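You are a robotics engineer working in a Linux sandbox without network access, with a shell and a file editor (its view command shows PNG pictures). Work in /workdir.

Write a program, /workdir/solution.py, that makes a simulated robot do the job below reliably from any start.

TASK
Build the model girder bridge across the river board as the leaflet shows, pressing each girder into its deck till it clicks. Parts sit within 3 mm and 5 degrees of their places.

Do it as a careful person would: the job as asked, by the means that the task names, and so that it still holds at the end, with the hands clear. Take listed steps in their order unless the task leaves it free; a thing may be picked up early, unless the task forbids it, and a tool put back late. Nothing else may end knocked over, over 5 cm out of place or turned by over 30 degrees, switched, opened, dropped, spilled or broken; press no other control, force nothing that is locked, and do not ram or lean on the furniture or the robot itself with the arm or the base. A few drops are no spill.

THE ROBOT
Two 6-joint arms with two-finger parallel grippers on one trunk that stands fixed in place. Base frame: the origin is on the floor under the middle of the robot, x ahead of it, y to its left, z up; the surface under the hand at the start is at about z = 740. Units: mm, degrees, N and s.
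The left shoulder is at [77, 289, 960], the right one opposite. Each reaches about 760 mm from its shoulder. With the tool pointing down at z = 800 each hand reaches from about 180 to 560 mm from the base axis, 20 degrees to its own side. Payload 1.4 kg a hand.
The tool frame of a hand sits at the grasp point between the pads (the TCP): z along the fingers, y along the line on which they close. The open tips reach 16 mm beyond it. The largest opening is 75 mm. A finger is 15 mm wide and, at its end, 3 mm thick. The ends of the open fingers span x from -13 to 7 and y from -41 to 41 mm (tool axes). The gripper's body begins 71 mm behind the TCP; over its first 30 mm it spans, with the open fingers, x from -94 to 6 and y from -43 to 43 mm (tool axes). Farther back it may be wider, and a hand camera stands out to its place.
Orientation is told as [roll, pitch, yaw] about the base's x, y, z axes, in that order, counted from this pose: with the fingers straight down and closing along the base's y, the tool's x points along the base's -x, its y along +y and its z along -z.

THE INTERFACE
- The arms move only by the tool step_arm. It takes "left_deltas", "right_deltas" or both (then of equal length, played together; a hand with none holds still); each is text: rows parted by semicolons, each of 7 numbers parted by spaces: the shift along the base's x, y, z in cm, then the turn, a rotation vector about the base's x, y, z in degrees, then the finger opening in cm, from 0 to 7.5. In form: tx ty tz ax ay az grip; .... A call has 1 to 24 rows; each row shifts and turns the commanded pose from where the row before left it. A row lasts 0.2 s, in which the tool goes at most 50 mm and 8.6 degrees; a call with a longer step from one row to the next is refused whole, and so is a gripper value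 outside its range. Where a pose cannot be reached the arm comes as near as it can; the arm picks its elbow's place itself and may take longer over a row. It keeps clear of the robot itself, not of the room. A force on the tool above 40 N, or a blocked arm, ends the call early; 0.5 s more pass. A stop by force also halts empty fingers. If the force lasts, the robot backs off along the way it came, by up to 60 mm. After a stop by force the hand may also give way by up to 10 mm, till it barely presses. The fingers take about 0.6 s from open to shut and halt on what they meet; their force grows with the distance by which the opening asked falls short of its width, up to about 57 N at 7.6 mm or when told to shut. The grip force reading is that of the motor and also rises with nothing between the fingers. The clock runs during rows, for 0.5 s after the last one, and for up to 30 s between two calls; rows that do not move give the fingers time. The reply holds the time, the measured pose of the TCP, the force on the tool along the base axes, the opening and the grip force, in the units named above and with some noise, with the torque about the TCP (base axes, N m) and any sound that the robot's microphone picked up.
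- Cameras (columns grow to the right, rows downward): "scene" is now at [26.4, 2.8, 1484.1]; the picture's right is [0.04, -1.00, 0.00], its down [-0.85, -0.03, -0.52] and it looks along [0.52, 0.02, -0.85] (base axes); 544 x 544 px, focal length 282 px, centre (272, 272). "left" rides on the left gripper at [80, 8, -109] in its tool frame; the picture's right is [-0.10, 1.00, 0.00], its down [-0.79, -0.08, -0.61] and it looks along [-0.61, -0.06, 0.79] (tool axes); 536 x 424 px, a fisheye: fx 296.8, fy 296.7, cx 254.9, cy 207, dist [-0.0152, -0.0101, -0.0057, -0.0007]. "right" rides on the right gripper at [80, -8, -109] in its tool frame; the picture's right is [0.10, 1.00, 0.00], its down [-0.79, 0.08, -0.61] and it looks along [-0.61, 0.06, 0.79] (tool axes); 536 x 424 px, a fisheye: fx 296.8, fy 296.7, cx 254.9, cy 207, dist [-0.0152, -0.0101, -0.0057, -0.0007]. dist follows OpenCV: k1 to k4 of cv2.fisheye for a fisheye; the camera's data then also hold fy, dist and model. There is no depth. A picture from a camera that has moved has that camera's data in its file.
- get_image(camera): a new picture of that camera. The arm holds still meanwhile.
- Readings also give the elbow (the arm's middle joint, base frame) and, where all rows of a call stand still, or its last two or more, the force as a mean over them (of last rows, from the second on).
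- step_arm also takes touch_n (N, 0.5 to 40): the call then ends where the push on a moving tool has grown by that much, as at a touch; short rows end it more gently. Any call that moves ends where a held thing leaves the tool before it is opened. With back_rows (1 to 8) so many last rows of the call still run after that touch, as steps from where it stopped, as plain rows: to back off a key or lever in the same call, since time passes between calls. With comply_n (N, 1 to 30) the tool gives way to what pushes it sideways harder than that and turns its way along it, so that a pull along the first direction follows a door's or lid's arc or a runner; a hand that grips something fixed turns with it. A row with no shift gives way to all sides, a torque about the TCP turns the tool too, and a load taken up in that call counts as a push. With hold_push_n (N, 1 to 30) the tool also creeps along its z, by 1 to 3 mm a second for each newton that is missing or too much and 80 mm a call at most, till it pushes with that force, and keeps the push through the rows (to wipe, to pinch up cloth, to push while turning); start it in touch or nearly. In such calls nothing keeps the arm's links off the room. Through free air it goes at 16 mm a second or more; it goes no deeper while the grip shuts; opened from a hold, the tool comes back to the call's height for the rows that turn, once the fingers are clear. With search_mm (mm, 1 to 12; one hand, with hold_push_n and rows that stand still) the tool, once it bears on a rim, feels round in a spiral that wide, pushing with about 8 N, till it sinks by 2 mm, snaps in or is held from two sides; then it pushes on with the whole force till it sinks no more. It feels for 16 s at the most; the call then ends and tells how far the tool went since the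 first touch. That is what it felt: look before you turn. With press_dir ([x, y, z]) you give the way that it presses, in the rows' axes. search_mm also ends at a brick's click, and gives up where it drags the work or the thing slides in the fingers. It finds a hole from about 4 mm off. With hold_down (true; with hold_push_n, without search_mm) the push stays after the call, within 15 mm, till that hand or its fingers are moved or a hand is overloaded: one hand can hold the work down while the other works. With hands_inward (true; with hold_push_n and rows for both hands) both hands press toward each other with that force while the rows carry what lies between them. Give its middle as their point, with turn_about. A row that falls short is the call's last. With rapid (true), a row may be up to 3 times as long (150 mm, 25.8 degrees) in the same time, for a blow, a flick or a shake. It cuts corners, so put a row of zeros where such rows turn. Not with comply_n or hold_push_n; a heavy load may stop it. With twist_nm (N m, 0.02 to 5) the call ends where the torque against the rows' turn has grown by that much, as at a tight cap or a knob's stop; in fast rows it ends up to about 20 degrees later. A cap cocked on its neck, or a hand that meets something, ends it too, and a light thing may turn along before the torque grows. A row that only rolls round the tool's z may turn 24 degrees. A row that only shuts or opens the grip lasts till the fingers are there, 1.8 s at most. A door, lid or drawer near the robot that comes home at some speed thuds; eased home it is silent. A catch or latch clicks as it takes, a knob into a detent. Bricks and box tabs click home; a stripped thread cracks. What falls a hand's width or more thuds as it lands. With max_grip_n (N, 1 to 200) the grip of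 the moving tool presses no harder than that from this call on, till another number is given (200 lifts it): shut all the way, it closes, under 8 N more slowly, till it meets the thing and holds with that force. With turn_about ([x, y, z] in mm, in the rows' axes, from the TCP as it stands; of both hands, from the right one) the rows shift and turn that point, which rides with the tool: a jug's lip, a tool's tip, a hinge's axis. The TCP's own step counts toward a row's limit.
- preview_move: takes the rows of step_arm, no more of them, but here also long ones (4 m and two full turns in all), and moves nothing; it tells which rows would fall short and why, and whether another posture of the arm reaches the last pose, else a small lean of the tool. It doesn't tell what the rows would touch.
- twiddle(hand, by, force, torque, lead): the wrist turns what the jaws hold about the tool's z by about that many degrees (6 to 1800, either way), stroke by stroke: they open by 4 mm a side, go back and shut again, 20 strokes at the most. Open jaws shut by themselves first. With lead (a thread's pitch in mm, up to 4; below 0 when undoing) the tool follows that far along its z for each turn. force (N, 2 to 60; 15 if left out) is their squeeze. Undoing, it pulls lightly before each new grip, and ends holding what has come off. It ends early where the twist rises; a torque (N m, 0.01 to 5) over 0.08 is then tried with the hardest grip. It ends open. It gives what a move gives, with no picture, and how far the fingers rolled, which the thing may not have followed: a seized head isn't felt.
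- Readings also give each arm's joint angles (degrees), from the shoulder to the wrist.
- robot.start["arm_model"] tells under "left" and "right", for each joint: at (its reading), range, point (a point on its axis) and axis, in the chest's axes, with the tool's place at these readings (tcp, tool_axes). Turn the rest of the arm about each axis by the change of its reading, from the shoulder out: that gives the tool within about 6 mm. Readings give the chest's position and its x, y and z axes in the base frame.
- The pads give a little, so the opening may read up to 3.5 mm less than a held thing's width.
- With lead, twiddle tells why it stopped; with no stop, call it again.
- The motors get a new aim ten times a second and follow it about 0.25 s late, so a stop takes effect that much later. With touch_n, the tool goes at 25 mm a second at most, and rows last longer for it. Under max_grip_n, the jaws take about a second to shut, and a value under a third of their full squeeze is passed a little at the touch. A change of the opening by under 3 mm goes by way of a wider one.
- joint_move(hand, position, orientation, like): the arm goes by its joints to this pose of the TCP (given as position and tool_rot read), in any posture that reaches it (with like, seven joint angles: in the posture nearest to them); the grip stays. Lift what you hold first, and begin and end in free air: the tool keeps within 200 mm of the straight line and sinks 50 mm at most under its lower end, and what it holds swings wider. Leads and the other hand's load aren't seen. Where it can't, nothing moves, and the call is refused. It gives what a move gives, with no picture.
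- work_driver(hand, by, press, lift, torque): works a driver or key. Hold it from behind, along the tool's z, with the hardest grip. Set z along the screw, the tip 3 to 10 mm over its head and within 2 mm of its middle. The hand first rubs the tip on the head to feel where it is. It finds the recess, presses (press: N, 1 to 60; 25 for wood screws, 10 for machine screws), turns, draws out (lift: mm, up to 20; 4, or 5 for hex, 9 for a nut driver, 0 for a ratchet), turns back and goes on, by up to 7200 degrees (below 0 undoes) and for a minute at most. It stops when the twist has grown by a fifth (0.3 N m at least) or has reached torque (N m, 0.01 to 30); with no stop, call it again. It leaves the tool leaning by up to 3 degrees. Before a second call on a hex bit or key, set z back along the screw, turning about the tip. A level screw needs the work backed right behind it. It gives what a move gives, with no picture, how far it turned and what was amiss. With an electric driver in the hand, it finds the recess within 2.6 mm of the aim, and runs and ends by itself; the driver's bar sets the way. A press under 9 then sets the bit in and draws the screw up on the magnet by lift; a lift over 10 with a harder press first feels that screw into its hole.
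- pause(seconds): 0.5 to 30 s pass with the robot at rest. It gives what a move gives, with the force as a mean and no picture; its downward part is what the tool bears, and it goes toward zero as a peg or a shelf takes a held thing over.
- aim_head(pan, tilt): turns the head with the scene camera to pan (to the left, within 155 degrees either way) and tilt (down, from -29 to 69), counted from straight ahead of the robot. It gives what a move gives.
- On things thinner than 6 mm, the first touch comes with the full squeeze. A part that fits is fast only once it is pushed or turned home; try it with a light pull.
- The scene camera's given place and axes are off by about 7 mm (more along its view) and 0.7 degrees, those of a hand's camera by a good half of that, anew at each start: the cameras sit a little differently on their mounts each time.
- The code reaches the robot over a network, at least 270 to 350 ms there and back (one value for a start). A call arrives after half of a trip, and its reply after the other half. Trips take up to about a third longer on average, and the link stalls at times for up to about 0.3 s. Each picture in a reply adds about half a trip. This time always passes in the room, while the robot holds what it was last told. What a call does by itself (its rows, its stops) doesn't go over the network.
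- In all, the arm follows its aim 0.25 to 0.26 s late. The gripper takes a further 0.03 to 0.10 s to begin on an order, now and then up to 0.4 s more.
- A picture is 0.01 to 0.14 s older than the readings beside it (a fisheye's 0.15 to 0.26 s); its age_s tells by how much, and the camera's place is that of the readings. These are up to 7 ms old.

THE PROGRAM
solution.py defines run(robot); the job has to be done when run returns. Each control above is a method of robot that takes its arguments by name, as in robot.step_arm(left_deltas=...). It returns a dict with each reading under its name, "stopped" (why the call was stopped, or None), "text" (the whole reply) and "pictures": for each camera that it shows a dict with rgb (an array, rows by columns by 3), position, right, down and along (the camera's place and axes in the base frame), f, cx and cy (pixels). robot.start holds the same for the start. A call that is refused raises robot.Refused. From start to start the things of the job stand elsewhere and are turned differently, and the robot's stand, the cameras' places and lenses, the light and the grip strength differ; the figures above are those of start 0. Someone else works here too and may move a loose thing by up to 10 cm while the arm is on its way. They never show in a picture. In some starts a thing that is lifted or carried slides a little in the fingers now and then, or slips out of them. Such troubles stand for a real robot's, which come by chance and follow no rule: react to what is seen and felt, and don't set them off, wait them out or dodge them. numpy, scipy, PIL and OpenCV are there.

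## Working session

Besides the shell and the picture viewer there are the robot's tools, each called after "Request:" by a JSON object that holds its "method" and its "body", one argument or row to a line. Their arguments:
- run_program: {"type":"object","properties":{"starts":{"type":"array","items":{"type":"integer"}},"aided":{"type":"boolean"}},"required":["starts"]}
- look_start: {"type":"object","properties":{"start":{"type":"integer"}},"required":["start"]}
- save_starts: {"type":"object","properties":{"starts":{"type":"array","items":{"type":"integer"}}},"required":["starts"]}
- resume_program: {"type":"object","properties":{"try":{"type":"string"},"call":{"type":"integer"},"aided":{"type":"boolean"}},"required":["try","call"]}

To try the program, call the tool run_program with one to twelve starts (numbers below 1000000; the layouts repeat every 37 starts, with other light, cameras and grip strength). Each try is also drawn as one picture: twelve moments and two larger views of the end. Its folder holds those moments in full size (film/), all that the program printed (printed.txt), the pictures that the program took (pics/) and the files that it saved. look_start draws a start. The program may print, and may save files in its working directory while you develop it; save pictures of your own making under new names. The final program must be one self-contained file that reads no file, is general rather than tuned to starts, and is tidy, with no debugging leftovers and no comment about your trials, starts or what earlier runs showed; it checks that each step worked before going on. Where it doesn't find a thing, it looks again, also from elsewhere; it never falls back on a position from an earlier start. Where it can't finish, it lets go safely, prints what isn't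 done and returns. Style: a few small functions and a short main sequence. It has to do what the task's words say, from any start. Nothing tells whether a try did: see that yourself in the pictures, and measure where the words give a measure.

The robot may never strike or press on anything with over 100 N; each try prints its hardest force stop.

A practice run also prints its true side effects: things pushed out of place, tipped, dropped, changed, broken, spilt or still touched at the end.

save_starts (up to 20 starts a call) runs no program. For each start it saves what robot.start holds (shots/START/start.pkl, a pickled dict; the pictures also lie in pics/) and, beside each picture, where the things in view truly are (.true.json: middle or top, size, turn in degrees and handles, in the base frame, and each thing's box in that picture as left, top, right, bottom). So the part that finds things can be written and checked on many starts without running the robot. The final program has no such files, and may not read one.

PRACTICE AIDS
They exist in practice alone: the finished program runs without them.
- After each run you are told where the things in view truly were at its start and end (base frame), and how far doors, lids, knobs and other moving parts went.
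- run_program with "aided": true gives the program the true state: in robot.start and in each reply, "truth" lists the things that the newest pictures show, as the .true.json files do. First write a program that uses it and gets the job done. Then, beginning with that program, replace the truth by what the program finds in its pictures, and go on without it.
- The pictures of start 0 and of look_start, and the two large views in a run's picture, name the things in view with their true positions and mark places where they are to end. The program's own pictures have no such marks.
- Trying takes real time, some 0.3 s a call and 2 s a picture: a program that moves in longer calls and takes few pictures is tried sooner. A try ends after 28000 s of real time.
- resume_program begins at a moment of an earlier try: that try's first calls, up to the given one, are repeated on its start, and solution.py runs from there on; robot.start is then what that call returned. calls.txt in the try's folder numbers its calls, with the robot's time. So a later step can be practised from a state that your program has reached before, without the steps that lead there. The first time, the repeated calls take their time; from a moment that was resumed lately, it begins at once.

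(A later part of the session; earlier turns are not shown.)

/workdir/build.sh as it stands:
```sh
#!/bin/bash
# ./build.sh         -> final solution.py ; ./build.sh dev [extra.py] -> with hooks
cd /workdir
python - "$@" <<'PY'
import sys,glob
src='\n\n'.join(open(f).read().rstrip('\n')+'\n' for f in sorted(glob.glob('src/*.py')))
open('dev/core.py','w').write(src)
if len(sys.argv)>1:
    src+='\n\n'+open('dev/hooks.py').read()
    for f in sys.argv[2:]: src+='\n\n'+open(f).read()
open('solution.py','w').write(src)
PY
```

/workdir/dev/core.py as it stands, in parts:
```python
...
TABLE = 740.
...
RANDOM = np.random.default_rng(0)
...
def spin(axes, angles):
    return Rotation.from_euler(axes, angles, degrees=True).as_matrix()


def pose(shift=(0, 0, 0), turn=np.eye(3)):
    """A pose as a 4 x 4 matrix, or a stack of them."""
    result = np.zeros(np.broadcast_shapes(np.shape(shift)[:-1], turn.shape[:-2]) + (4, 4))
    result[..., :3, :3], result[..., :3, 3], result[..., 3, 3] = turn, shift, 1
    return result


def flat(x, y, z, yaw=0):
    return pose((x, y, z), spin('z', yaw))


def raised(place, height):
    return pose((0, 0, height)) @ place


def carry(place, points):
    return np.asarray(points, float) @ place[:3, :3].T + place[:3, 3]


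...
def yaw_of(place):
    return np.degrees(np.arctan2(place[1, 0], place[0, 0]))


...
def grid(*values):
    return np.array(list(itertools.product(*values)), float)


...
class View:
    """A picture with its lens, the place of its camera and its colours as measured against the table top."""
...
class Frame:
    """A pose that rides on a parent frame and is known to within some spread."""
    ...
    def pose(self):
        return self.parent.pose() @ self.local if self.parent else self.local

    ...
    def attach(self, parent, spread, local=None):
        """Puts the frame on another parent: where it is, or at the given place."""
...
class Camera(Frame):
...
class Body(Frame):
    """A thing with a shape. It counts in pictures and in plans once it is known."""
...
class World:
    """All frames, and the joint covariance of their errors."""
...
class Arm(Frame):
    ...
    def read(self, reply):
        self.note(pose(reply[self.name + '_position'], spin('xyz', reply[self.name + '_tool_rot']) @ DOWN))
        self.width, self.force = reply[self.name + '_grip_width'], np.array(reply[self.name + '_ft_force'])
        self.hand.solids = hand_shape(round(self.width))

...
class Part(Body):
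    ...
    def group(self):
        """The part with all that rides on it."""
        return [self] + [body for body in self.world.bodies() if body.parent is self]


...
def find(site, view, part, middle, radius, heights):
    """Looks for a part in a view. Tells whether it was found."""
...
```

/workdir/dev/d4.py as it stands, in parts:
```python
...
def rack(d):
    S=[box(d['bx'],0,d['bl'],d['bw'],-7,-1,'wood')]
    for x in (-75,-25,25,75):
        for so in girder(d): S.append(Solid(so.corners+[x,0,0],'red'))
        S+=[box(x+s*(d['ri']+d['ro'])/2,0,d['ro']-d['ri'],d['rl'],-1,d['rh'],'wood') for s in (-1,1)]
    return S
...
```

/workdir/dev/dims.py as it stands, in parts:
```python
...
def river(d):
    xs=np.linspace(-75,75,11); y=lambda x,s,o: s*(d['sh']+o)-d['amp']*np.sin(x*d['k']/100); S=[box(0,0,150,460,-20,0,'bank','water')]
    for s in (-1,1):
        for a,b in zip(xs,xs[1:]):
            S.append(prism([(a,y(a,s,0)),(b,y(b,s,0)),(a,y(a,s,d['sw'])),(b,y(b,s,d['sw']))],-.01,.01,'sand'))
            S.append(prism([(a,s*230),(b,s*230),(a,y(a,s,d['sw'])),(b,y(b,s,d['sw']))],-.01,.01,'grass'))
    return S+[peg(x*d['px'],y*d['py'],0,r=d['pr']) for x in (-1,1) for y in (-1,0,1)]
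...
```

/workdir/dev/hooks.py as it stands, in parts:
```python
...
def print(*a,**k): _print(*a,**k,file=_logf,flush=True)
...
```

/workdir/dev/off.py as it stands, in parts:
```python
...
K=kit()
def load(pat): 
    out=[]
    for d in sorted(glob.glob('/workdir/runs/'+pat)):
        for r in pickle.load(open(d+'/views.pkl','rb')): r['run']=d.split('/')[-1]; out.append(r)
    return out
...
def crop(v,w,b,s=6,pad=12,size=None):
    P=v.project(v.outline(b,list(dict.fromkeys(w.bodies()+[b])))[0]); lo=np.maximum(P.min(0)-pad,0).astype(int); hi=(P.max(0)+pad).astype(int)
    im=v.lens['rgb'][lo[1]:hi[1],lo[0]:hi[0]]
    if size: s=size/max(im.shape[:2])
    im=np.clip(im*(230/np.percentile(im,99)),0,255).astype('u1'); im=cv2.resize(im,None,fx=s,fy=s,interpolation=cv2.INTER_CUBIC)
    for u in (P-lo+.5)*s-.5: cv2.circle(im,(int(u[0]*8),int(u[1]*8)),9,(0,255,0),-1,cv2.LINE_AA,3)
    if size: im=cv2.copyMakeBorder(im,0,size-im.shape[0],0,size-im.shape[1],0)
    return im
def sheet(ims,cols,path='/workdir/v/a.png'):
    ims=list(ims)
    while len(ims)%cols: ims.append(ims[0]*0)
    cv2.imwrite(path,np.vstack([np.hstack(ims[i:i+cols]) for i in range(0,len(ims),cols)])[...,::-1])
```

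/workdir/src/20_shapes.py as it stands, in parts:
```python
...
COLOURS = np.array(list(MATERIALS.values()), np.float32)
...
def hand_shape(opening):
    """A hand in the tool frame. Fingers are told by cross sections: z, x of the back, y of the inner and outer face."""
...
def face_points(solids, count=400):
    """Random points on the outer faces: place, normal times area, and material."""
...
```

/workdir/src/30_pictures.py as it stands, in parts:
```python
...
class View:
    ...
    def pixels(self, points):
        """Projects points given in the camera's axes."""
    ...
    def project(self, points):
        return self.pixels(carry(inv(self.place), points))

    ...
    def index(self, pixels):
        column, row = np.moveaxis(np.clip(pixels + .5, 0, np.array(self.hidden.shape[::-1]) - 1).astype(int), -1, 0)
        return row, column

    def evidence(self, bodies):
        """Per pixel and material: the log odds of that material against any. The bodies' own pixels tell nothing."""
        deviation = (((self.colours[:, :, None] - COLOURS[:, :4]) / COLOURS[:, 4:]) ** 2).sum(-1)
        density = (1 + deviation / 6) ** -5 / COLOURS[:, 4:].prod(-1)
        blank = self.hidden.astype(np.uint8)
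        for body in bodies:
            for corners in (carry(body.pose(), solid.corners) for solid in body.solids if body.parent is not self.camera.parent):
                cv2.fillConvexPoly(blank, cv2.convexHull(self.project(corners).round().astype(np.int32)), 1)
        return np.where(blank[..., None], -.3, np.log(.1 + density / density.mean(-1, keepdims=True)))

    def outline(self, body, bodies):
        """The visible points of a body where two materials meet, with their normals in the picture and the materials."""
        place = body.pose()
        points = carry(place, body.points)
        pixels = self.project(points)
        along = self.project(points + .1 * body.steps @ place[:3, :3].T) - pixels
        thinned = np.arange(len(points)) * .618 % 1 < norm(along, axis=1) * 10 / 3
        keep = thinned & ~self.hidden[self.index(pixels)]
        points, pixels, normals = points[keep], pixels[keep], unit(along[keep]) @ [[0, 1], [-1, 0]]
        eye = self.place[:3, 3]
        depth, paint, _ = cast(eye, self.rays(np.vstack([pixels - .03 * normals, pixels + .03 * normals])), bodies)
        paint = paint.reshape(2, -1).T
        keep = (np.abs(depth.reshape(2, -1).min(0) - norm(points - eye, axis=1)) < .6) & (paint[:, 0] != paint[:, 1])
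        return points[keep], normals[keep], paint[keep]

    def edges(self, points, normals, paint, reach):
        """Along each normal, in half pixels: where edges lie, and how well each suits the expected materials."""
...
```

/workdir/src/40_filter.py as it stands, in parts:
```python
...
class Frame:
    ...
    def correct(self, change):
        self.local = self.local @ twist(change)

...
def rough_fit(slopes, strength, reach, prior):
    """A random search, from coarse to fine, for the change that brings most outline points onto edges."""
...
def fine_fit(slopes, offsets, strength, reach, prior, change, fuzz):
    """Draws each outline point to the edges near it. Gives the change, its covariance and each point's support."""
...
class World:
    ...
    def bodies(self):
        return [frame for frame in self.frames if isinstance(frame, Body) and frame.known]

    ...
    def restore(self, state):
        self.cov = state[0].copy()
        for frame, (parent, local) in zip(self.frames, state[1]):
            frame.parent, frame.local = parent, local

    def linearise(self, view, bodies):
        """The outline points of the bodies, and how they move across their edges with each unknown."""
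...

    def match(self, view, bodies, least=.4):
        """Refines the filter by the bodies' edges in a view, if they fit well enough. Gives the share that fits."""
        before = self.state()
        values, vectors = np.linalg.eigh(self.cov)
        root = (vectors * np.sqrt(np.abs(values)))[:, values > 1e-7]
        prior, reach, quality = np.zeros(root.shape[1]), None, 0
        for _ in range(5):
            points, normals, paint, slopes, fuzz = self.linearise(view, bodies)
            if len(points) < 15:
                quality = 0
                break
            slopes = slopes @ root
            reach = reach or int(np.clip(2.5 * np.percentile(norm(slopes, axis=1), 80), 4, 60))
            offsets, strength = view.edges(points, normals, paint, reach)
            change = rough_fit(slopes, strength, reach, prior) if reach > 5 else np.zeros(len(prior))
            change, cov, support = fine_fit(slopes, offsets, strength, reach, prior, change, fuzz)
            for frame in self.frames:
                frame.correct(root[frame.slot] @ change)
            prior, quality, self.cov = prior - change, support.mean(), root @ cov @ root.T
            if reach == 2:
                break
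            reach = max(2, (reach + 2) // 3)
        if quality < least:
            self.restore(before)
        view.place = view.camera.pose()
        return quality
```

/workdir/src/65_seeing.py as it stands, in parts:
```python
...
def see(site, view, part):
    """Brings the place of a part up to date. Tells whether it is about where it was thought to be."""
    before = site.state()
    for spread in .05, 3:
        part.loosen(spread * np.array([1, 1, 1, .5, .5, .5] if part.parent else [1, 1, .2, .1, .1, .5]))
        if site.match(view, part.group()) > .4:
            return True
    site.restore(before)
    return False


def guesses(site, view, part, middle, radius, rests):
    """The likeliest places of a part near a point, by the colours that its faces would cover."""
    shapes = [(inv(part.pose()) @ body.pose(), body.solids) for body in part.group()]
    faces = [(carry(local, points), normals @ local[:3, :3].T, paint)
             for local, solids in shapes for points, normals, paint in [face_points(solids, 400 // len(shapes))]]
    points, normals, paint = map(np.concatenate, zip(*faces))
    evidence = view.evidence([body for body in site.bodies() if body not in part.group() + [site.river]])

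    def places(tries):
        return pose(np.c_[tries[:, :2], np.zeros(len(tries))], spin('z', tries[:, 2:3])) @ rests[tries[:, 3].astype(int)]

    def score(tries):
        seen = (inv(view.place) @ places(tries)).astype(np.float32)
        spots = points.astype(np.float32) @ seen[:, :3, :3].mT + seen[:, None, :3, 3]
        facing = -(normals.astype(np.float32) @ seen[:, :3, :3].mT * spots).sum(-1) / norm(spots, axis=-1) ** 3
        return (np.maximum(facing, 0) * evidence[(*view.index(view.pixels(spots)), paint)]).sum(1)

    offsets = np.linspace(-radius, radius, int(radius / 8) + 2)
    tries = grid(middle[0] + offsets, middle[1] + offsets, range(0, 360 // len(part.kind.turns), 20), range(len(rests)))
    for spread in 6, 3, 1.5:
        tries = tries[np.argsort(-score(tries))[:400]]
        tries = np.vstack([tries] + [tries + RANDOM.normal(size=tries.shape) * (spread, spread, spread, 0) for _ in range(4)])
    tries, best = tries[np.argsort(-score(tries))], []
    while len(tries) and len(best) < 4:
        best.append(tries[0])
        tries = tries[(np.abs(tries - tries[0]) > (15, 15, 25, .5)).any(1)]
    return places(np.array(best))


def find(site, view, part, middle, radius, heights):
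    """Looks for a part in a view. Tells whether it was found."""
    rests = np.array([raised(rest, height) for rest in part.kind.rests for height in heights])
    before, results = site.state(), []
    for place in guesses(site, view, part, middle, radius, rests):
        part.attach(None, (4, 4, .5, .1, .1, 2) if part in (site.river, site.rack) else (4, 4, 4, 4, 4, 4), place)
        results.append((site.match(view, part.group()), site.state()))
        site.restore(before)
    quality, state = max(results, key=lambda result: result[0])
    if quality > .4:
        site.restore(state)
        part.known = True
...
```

View /workdir/v/a.png

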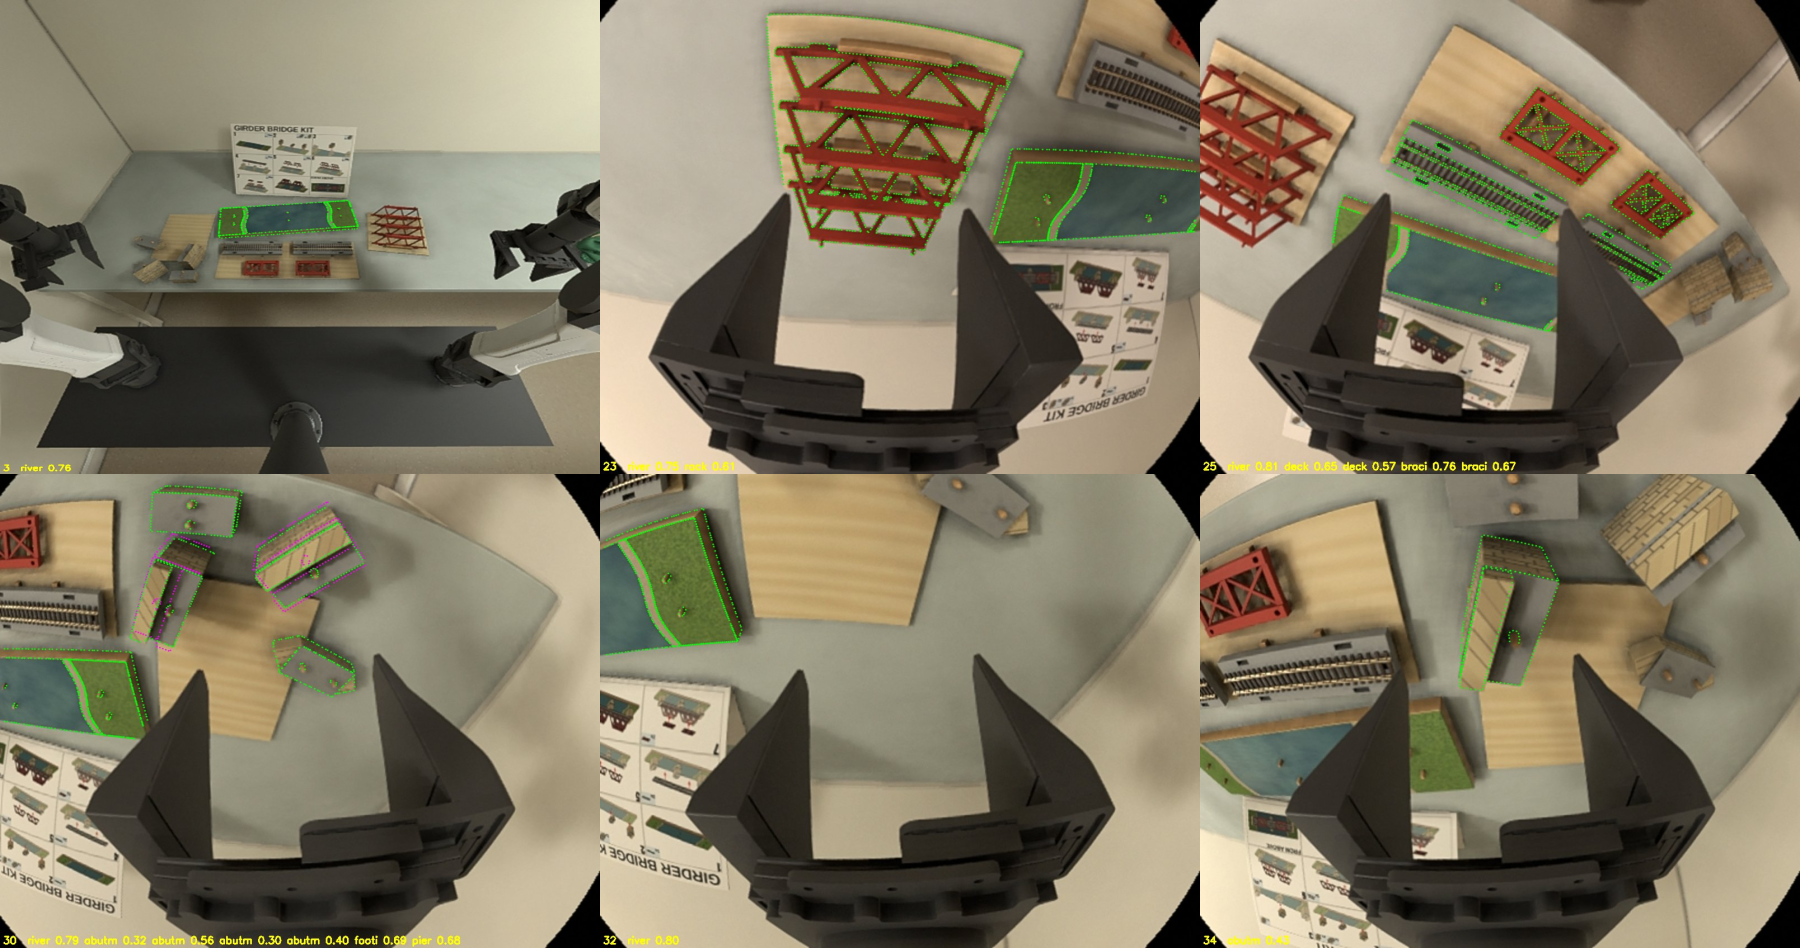

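```bash
cd /workdir/dev; cat > tf.py <<'E'
from off import *
import sys,time
NAMES={'river board':'river board','rack':'girder board','abutment':'stone abutment','footing':'pointed pier footing','pier':'stone pier','deck':'bridge deck','girder':'lattice girder','bracing':'top bracing'}
class S(World): pass
def world(r):
    w=S(); tool=Frame(w,None,r['place']@inv(r['local']),np.zeros(6)); cam=Camera(w,tool,r['local'],(1,1,1,.2,.2,.2) if r['arm'] else (5,5,8,.5,.5,.5)); cam.tint=r['tint']
    covers=()
    if r['arm']:
        h=Body(w,'hand',hand_shape(round(r['width']))); h.attach(tool,0,np.eye(4)); h.known=True; covers=h.solids[:10]
    counts = {'abutment': 2, 'deck': 2, 'girder': 4, 'bracing': 2}
    w.parts = {name: [Part(w, kind) for _ in range(counts.get(name, 1))] for name, kind in K.items()}
    (w.river,), (w.rack,) = w.parts['river board'], w.parts['rack']
    for x,g in zip((-75,-25,25,75),w.parts['girder']): g.attach(w.rack,(.5,2,.3,.2,1.5,.3),flat(x,0,7)); g.known=True
    w.rack.local=flat(0,0,-1000)
    return w,View(r['picture'],cam,covers)
def err(part,truth):
    P=part.pose(); best=None
    for t in truth:
        if t['name']==NAMES[part.name]:
            c=carry(P,np.mean([np.min([s.low for s in part.solids],0),np.max([s.high for s in part.solids],0)],0))
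            d=c-t['centre']; a=(yaw_of(P)-t['yaw']-90+90)%180-90
            if best is None or norm(d)<norm(best[:3]): best=np.r_[d,a,np.degrees(np.arccos(P[2,2]))-t['tilt']]
    return best
if __name__=='__main__':
  R=load(sys.argv[1]); ims=[]
  for run in sorted({r['run'] for r in R}):
    V=[r for r in R if r['run']==run and r['no']<900]
    last=[r for r in V if 'bodies' in r][-1]['bodies']; Rv=[T for n,T in last if n=='river board'][0]
    gz=[r for r in V if r['no']>20][:5] if len([r for r in V if r['no']<=20])==9 else V[9:14]
    gz=V[9:14]
    jobs=[(V[0],None,['river board'])]+list(zip(gz,[(-70,-375),(-200,-150),(-200,150),(-200,400),(0,400)],[['rack'],['deck','bracing'],['deck','bracing'],['abutment','footing','pier'],['abutment','footing','pier']]))
    for r,off,names in jobs:
        if len(sys.argv)>2 and not set(names)&set(sys.argv[2:]): continue
        w,v=world(r)
        if off: w.river.local=Rv; w.river.known=True
        mid=np.array([550,0]) if off is None else Rv[:2,3]+off
        for n in names:
            for p in w.parts[n]:
                t=time.time(); qs=[]
                m=World.match
                def mm(s,*a,**k): q=m(s,*a,**k); qs.append(q); return q
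                S.match=mm
                ok=find(w,v,p,mid,200 if off is None else 170,[TABLE+{'deck':13,'bracing':13}.get(n,0 if n in('rack','river board') else 3)])
                e=err(p,r['truth']) if ok else None
                print(run[4:],r['no'],n,'q',np.array(qs),e,'BAD' if ok and (e is None or norm(e[:3])>10 or abs(e[3])>8) else '','%.1fs'%(time.time()-t))
                if not ok: break
E
python tf.py '012*' 'river board' rack
```

```text
start1 3 river board q [0.77 0.78 0.77 0.77] [ 8.29 -5.65  0.71  0.28  0.01] BAD 0.8s
start1 23 rack q [0.61 0.62 0.08 0.62] [-0.63 -2.4   0.17 -0.43  0.04]  1.3s
start13 4 river board q [0.76 0.75 0.76 0.76] [14.66  1.33  0.71  0.29  0.  ] BAD 0.8s
start13 24 rack q [0.55 0.08 0.08 0.06] [-101.25   -4.19    0.22    0.      0.02] BAD 1.2s
start17 4 river board q [0.74 0.74 0.74 0.75] [16.07 -1.37  0.72  0.37  0.01] BAD 0.7s
start17 24 rack q [0.61 0.15 0.54 0.54] [-2.58 -0.12  0.21 -0.12  0.05]  1.0s
start24 4 river board q [0.76 0.76 0.76 0.76] [17.63  8.51  0.71  1.23  0.02] BAD 0.8s
start24 24 rack q [0.61 0.08 0.09 0.1 ] [ 2.61 -1.27  0.26 -0.06  0.02]  1.2s
start27 4 river board q [0.79 0.78 0.78 0.79] [ 3.9   2.68  0.7  -0.3   0.01]  0.7s
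start27 25 rack q [0.07 0.62 0.08 0.07] [-0.81 -0.61  0.19  0.23  0.06]  1.1s
start3 4 river board q [0.75 0.75 0.75 0.75] [ 5.3  10.17  0.7   1.19  0.01] BAD 0.8s
start3 24 rack q [0.09 0.1  0.61 0.07] [-3.9  -0.68  0.19 -0.13  0.05]  1.0s
start30 4 river board q [0.76 0.77 0.76 0.76] [-0.85  0.94  0.7   0.1   0.  ]  0.7s
start30 24 rack q [0.12 0.1  0.07 0.07] None  1.1s
start9 4 river board q [0.75 0.75 0.75 0.75] [ 3.81 10.07  0.7   0.5   0.  ] BAD 0.6s
start9 25 rack q [0.59 0.06 0.08 0.08] [-46.81   8.89   0.19  -0.12   0.03] BAD 1.1s
```

```bash
cd /workdir; python - <<'E'
s=open('src/30_pictures.py').read()
a=s.index("    def evidence("); b=s.index("    def outline(")
s=s[:a]+'''    def odds(self, bodies):
        """Per pixel and material: the odds of that material against any. The bodies' own pixels tell nothing."""
        deviation = (((self.colours[:, :, None] - COLOURS[:, :4]) / COLOURS[:, 4:]) ** 2).sum(-1)
        density = (1 + deviation / 6) ** -5 / COLOURS[:, 4:].prod(-1)
        blank = self.hidden.astype(np.uint8)
        for body in bodies:
            for corners in (carry(body.pose(), solid.corners) for solid in body.solids if body.parent is not self.camera.parent):
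                cv2.fillConvexPoly(blank, cv2.convexHull(self.project(corners).round().astype(np.int32)), 1)
        return np.where(blank[..., None], .6, density / density.mean(-1, keepdims=True)).astype(np.float32)

'''+s[b:]
open('src/30_pictures.py','w').write(s)
s=open('src/65_seeing.py').read()
a=s.index("def guesses(")
s=s[:a]+'''def guesses(site, view, part, middle, radius, rests):
    """The likeliest places of a part near a point, by the colours that its faces would cover."""
    shapes = [(inv(part.pose()) @ body.pose(), body.solids) for body in part.group()]
    faces = [(carry(local, points), normals @ local[:3, :3].T, paint)
             for local, solids in shapes for points, normals, paint in [face_points(solids, 400 // len(shapes))]]
    points, normals, paint = map(np.concatenate, zip(*faces))
    odds = view.odds([body for body in site.bodies() if body not in part.group() + [site.river]])

    def places(tries):
        return pose(np.c_[tries[:, :2], np.zeros(len(tries))], spin('z', tries[:, 2:3])) @ rests[tries[:, 3].astype(int)]

    def best(tries, count, blur):
        evidence = np.log(.1 + cv2.GaussianBlur(odds, (0, 0), blur))
        seen = (inv(view.place) @ places(tries)).astype(np.float32)
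        spots = points.astype(np.float32) @ seen[:, :3, :3].mT + seen[:, None, :3, 3]
        facing = -(normals.astype(np.float32) @ seen[:, :3, :3].mT * spots).sum(-1) / norm(spots, axis=-1) ** 3
        score = (np.maximum(facing, 0) * evidence[(*view.index(view.pixels(spots)), paint)]).sum(1)
        tries, kept = tries[np.argsort(-score)], []
        while len(tries) and len(kept) < count:
            kept.append(tries[0])
            tries = tries[(np.abs(tries - tries[0]) > (15, 15, 25, .5)).any(1)]
        return np.array(kept)

    offsets = np.linspace(-radius, radius, int(radius / 8) + 2)
    tries = grid(middle[0] + offsets, middle[1] + offsets, range(0, 360 // len(part.kind.turns), 20), range(len(rests)))
    for count, spread in (40, 6), (20, 3), (12, 1.5):
        tries = best(tries, count, spread / 2)
        tries = np.vstack([tries] + [tries + RANDOM.normal(size=tries.shape) * (spread, spread, spread, 0) for _ in range(40)])
    return places(best(tries, 6, .7))


def find(site, view, part, middle, radius, heights):
    """Looks for a part in a view. Tells whether it was found."""
    rests = np.array([raised(rest, height) for rest in part.kind.rests for height in heights])
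    before, results = site.state(), []
    for place in guesses(site, view, part, middle, radius, rests):
        part.attach(None, (4, 4, .5, .1, .1, 2) if part in (site.river, site.rack) else (4, 4, 4, 4, 4, 4), place)
        results.append((site.match(view, part.group()), site.state()))
        site.restore(before)
    merit, state = max(results, key=lambda result: result[0])
    if merit > 0:
        site.restore(state)
        part.known = True
    return merit > 0
'''
s=s.replace("if site.match(view, part.group()) > .4:","if site.match(view, part.group()) > 0:")
open('src/65_seeing.py','w').write(s)
s=open('src/40_filter.py').read()
a=s.index("    def match(")
s=s[:a]+'''    def match(self, view, bodies, least=.4):
        """Refines the filter by the bodies' edges in a view, if a large enough share of them fits.

        Gives the number of fitting points beyond that share.
        """
        before = self.state()
        values, vectors = np.linalg.eigh(self.cov)
        root = (vectors * np.sqrt(np.abs(values)))[:, values > 1e-7]
        prior, reach = np.zeros(root.shape[1]), None
        for _ in range(5):
            points, normals, paint, slopes, fuzz = self.linearise(view, bodies)
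            if len(points) < 15:
                self.support = np.zeros(15)
                break
            slopes = slopes @ root
            reach = reach or int(np.clip(2.5 * np.percentile(norm(slopes, axis=1), 80), 4, 60))
            offsets, strength = view.edges(points, normals, paint, reach)
            change = rough_fit(slopes, strength, reach, prior) if reach > 5 else np.zeros(len(prior))
            change, cov, self.support = fine_fit(slopes, offsets, strength, reach, prior, change, fuzz)
            for frame in self.frames:
                frame.correct(root[frame.slot] @ change)
            prior, self.cov = prior - change, root @ cov @ root.T
            if reach == 2:
                break
            reach = max(2, (reach + 2) // 3)
        merit = (self.support - least).sum()
        if merit <= 0:
            self.restore(before)
        view.place = view.camera.pose()
        return merit
'''
open('src/40_filter.py','w').write(s)
s=open('dev/tf.py').read()
s=s.replace("qs.append(q); return q","qs.append('%.2f/%d'%(s.support.mean(),q)); return q").replace("'q',np.array(qs)","'q',' '.join(qs)")
open('dev/tf.py','w').write(s)
E
./build.sh; cd dev; python tf.py '012*' rack; python tf.py '012*' deck
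```

```text
start1 23 rack q 0.08/-335 0.07/-362 0.61/269 0.62/273 0.09/-365 0.08/-395 [ 0.01 -0.43  0.19 -0.16  0.03]  1.6s
start13 24 rack q 0.59/237 0.55/151 0.07/-297 0.08/-392 0.17/-224 0.06/-416 [-0.28  1.3   0.22  0.13  0.05]  1.6s
start17 24 rack q 0.61/248 0.54/94 0.17/-219 0.07/-297 0.10/-299 0.08/-326 [-2.85 -0.02  0.21 -0.1   0.04]  1.5s
start24 24 rack q 0.09/-246 0.23/-180 0.17/-194 0.08/-320 0.61/230 0.09/-274 [ 3.52 -1.98  0.3   0.04  0.02]  1.6s
start27 25 rack q 0.62/254 0.06/-296 0.43/26 0.09/-370 0.49/104 0.06/-335 [-0.65 -0.68  0.2   0.23  0.06]  1.5s
start3 24 rack q 0.52/129 0.60/246 0.61/247 0.20/-208 0.52/128 0.08/-370 [-3.91 -0.59  0.19 -0.1   0.05]  1.6s
start30 24 rack q 0.09/-346 0.60/244 0.05/-306 0.08/-220 0.07/-393 0.09/-381 [-3.65 -0.17  0.19  0.2   0.06]  1.4s
start9 25 rack q 0.08/-352 0.59/201 0.62/281 0.59/200 0.08/-279 0.08/-338 [3.2  0.81 0.15 0.05 0.03]  1.5s
start1 25 deck q 0.67/139 0.67/141 0.53/66 0.52/52 0.52/65 0.49/47 [-1.01 -0.3   1.58 -0.88  0.59]  0.8s
start1 25 deck q 0.43/4 0.40/0 0.41/0 0.47/7 0.38/-1 0.32/-4 [  2.24 104.25   0.29   2.38   3.58] BAD 0.7s
start1 25 bracing q 0.70/93 0.71/94 0.71/95 0.70/91 0.70/93 0.16/-70 [ 1.86  3.67 -3.29 -0.24  1.4 ]  0.8s
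start1 25 bracing q 0.27/-27 0.28/-29 0.21/-40 0.23/-33 0.27/-24 0.27/-24 None  0.7s
start1 28 deck q 0.60/104 0.76/172 0.55/78 0.76/176 0.62/97 0.46/34 [ 1.38  0.67  0.64 -0.19  0.49]  0.9s
start1 28 deck q 0.57/41 0.57/34 0.56/28 0.63/44 0.61/33 0.51/15 [   2.44 -103.65   -0.53   -1.7     1.61] BAD 0.7s
start1 28 bracing q 0.67/78 0.68/80 0.56/46 0.67/79 0.17/-67 0.32/-23 [ 3.74  0.28 -3.83 -0.52  0.67]  0.9s
start1 28 bracing q 0.34/-12 0.36/-8 0.34/-12 0.14/-57 0.13/-67 0.25/-30 None  0.7s
start13 26 deck q 0.72/183 0.73/183 0.58/106 0.58/85 0.73/182 0.57/74 [-0.71 -0.74  0.2   0.13  0.91]  0.8s
start13 26 deck q 0.20/-12 0.49/8 0.16/-36 0.35/-6 0.18/-28 0.14/-18 [ 3.04  5.43 -3.07  0.92  4.86]  0.7s
start13 26 bracing q 0.73/107 0.74/111 0.73/108 0.74/110 0.73/108 0.39/-2 [ 0.45 -0.82 -1.55  0.18  2.34]  0.8s
start13 26 bracing q 0.22/-43 0.25/-32 0.26/-32 0.24/-41 0.22/-42 0.23/-32 None  0.7s
start13 29 deck q 0.69/155 0.55/78 0.51/64 0.70/157 0.47/40 0.48/39 [-0.64  1.63  0.06  0.09  1.62]  0.8s
start13 29 deck q 0.13/-34 0.13/-16 0.13/-35 0.13/-53 0.11/-29 0.00/-6 None  0.6s
start13 29 bracing q 0.61/64 0.61/64 0.60/57 0.16/-69 0.54/39 0.13/-82 [ 0.3   1.05 -1.92  0.25  1.99]  0.8s
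start13 29 bracing q 0.58/28 0.30/-23 0.25/-35 0.15/-42 0.13/-62 0.03/-7 [ 0.33  1.12 -1.55  0.38  2.5 ]  0.7s
start17 26 deck q 0.70/170 0.70/170 0.55/86 0.55/81 0.54/82 0.56/93 [-0.67 -1.12 -1.2   0.11 -0.41]  0.9s
start17 26 deck q 0.36/-9 0.31/-15 0.15/-29 0.12/-58 0.17/-54 0.12/-19 None  0.7s
start17 26 bracing q 0.71/93 0.70/89 0.71/92 0.21/-56 0.26/-41 0.30/-29 [-0.94  0.3  -3.25 -0.46  0.97]  0.8s
start17 26 bracing q 0.20/-41 0.33/-16 0.25/-24 0.38/-3 0.18/-40 0.38/-4 None  0.8s
start17 29 deck q 0.74/165 0.73/163 0.58/90 0.61/95 0.73/164 0.59/79 [-1.11  0.18 -0.39 -0.23  0.45]  0.7s
start17 29 deck q 0.10/-94 0.23/-24 0.23/-24 0.14/-111 0.31/-10 0.13/-124 None  0.7s
start17 29 bracing q 0.66/74 0.66/75 0.66/76 0.66/76 0.65/71 0.18/-61 [ 0.55 -3.94 -5.52 -0.71  1.4 ]  0.9s
start17 29 bracing q 0.33/-13 0.63/53 0.30/-21 0.64/56 0.17/-47 0.14/-57 [-0.28 -2.7  -3.8  -0.44  0.9 ]  0.7s
start24 26 deck q 0.69/149 0.69/152 0.52/59 0.69/149 0.54/71 0.44/22 [ 0.9  -1.35  0.75 -0.57  0.76]  0.8s
start24 26 deck q 0.00/-6 0.37/-1 0.30/-5 0.29/-6 0.24/-9 0.31/-10 None  0.7s
start24 26 bracing q 0.72/95 0.72/96 0.72/96 0.18/-67 0.72/94 0.72/95 [ 2.38  1.84 -2.86  0.16  1.15]  0.8s
start24 26 bracing q 0.28/-19 0.35/-10 0.23/-28 0.23/-34 0.24/-28 0.20/-37 None  0.7s
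start24 29 deck q 0.71/148 0.70/147 0.52/61 0.70/149 0.59/86 0.47/36 [ 1.11 -1.29  0.6   0.29  0.76]  0.8s
start24 29 deck q 0.55/20 0.56/22 0.55/17 0.06/-88 0.53/20 0.08/-54 [ 3.02 79.07 -1.24 -2.58  2.99] BAD 0.7s
start24 29 bracing q 0.65/73 0.65/74 0.64/72 0.61/63 0.16/-69 0.16/-72 [ 4.13 -2.85 -4.67 -0.34  0.9 ]  0.8s
start24 29 bracing q 0.36/-8 0.25/-27 0.29/-25 0.30/-21 0.15/-52 0.14/-53 None  0.8s
start27 27 deck q 0.69/149 0.68/149 0.54/75 0.67/141 0.54/70 0.52/53 [-0.57 -0.75 -1.87 -0.62 -1.04]  0.8s
start27 27 deck q 0.20/-21 0.60/11 0.15/-29 0.18/-13 0.62/5 0.09/-32 [ 3.76 -6.01 -5.39 -1.48 -1.62]  0.6s
start27 27 bracing q 0.68/77 0.67/75 0.67/73 0.27/-38 0.40/0 0.43/8 [-0.19 -1.05 -3.36  0.64  0.61]  0.8s
start27 27 bracing q 0.27/-28 0.24/-29 0.23/-30 0.28/-23 0.27/-19 0.21/-33 None  0.7s
start27 30 deck q 0.25/-22 0.19/-50 0.26/-19 0.13/-50 0.23/-22 0.19/-20 None  0.6s
start27 30 bracing q 0.61/61 0.61/59 0.43/6 0.62/62 0.57/47 0.59/55 [-0.48 -6.31 -5.5   0.33  2.02]  0.8s
start27 30 bracing q 0.59/41 0.62/48 0.17/-22 0.27/-8 0.19/-25 0.34/-8 [-1.6  -3.38 -2.37  0.47  0.39]  0.7s
start3 26 deck q 0.78/218 0.77/213 0.59/117 0.49/56 0.63/125 0.62/120 [-3.57 -1.34  0.17  0.02  0.83]  0.9s
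start3 26 deck q 0.77/171 0.24/-43 0.61/101 0.21/-49 0.57/75 0.14/-22 [-4.78 -1.16  0.64  0.03  0.82]  0.8s
start3 26 bracing q 0.70/90 0.72/94 0.71/94 0.71/92 0.18/-64 0.69/87 [-3.45  0.08 -1.56  0.11  0.54]  0.8s
start3 26 bracing q 0.29/-23 0.27/-24 0.26/-26 0.24/-31 0.31/-13 0.26/-22 None  0.7s
start3 29 deck q 0.68/144 0.67/142 0.51/57 0.52/63 0.44/21 0.52/60 [-2.56 -1.07 -0.79  0.48  0.63]  0.8s
start3 29 deck q 0.16/-35 0.35/-9 0.08/-33 0.19/-31 0.18/-33 0.08/-27 None  0.7s
start3 29 bracing q 0.61/63 0.62/64 0.43/7 0.61/62 0.24/-44 0.15/-75 [-1.09 -2.69 -4.69  0.12  0.91]  0.8s
start3 29 bracing q 0.20/-36 0.29/-11 0.28/-14 0.30/-18 0.17/-33 0.21/-26 None  0.7s
start30 26 deck q 0.77/232 0.77/232 0.51/76 0.53/76 0.47/45 0.49/51 [-3.12 -0.18 -0.73  0.38  1.27]  1.0s
start30 26 deck q 0.32/-18 0.23/-41 0.24/-21 0.29/-5 0.21/-40 0.00/-6 None  0.7s
start30 26 bracing q 0.69/80 0.68/80 0.68/79 0.69/81 0.17/-65 0.19/-60 [-1.59  3.69 -4.72  0.33  1.85]  0.8s
start30 26 bracing q 0.22/-36 0.25/-34 0.23/-31 0.21/-43 0.21/-37 0.17/-43 None  0.7s
start30 29 deck q 0.72/106 0.72/106 0.53/50 0.44/17 0.61/50 0.49/39 [-1.4   1.15  0.84  0.07 -1.32]  0.8s
start30 29 deck q 0.14/-95 0.15/-82 0.08/-99 0.15/-81 0.22/-63 0.07/-111 None  0.8s
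start30 29 bracing q 0.62/65 0.61/63 0.53/38 0.49/28 0.62/66 0.63/67 [-0.55 -3.2  -4.68 -0.4   1.24]  0.7s
start30 29 bracing q 0.28/-23 0.22/-39 0.22/-38 0.18/-39 0.27/-23 0.32/-16 None  0.7s
start9 27 deck q 0.64/119 0.64/122 0.52/55 0.45/25 0.47/32 0.44/18 [ 1.32 -1.02  1.06 -0.39  0.51]  0.8s
start9 27 deck q 0.40/-1 0.42/5 0.47/20 0.16/-51 0.13/-17 0.20/-13 [  2.81 105.14   0.     0.62   0.61] BAD 0.6s
start9 27 bracing q 0.67/82 0.67/82 0.67/82 0.67/82 0.66/80 0.26/-40 [ 3.58  2.09 -4.01  0.48  1.7 ]  0.8s
start9 27 bracing q 0.25/-32 0.25/-28 0.23/-30 0.26/-30 0.28/-26 0.18/-45 None  0.7s
start9 30 deck q 0.71/155 0.56/81 0.71/154 0.57/82 0.52/61 0.50/51 [ 3.07 -1.02 -0.68  0.55  0.87]  0.8s
start9 30 deck q 0.40/0 0.46/9 0.39/0 0.43/4 0.45/7 0.22/-42 [ 2.75 75.87  0.01 -2.92  2.94] BAD 0.6s
start9 30 bracing q 0.66/69 0.66/72 0.66/70 0.65/68 0.18/-59 0.23/-41 [ 3.76 -0.95 -2.44 -0.04  0.15]  0.9s
start9 30 bracing q 0.34/-12 0.23/-27 0.23/-31 0.28/-19 0.19/-33 0.21/-33 None  0.7s
```

```bash
cd /workdir/dev; cat > tb.py <<'E'
from tf import *
R=load('012*'); ims=[]
for r in R:
    if r['run'] in('012_start1','012_start27','012_start17','012_start3') and any(f[0]=='bracing' for f in r['fits']):
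        w,v=world(r); p=w.parts['bracing'][0]; last=[T for n,T in r['bodies'] if n=='river board'][0]
        find(w,v,p,last[:2,3]+(-200,-100 if r['arm']=='right' else 100),100,[753]); print(r['run'],err(p,r['truth'])); ims.append(crop(v,w,p,size=600))
sheet(ims[:6],3)
E
python tb.py
```

```text
012_start1 [ 0.91  1.86 -2.63 -0.32  0.74]
012_start17 [-1.07  0.4  -3.32 -0.44  0.94]
012_start27 [-0.84  1.71 -4.    0.79  0.93]
012_start3 [-2.43  0.01 -2.    0.08  0.48]
```

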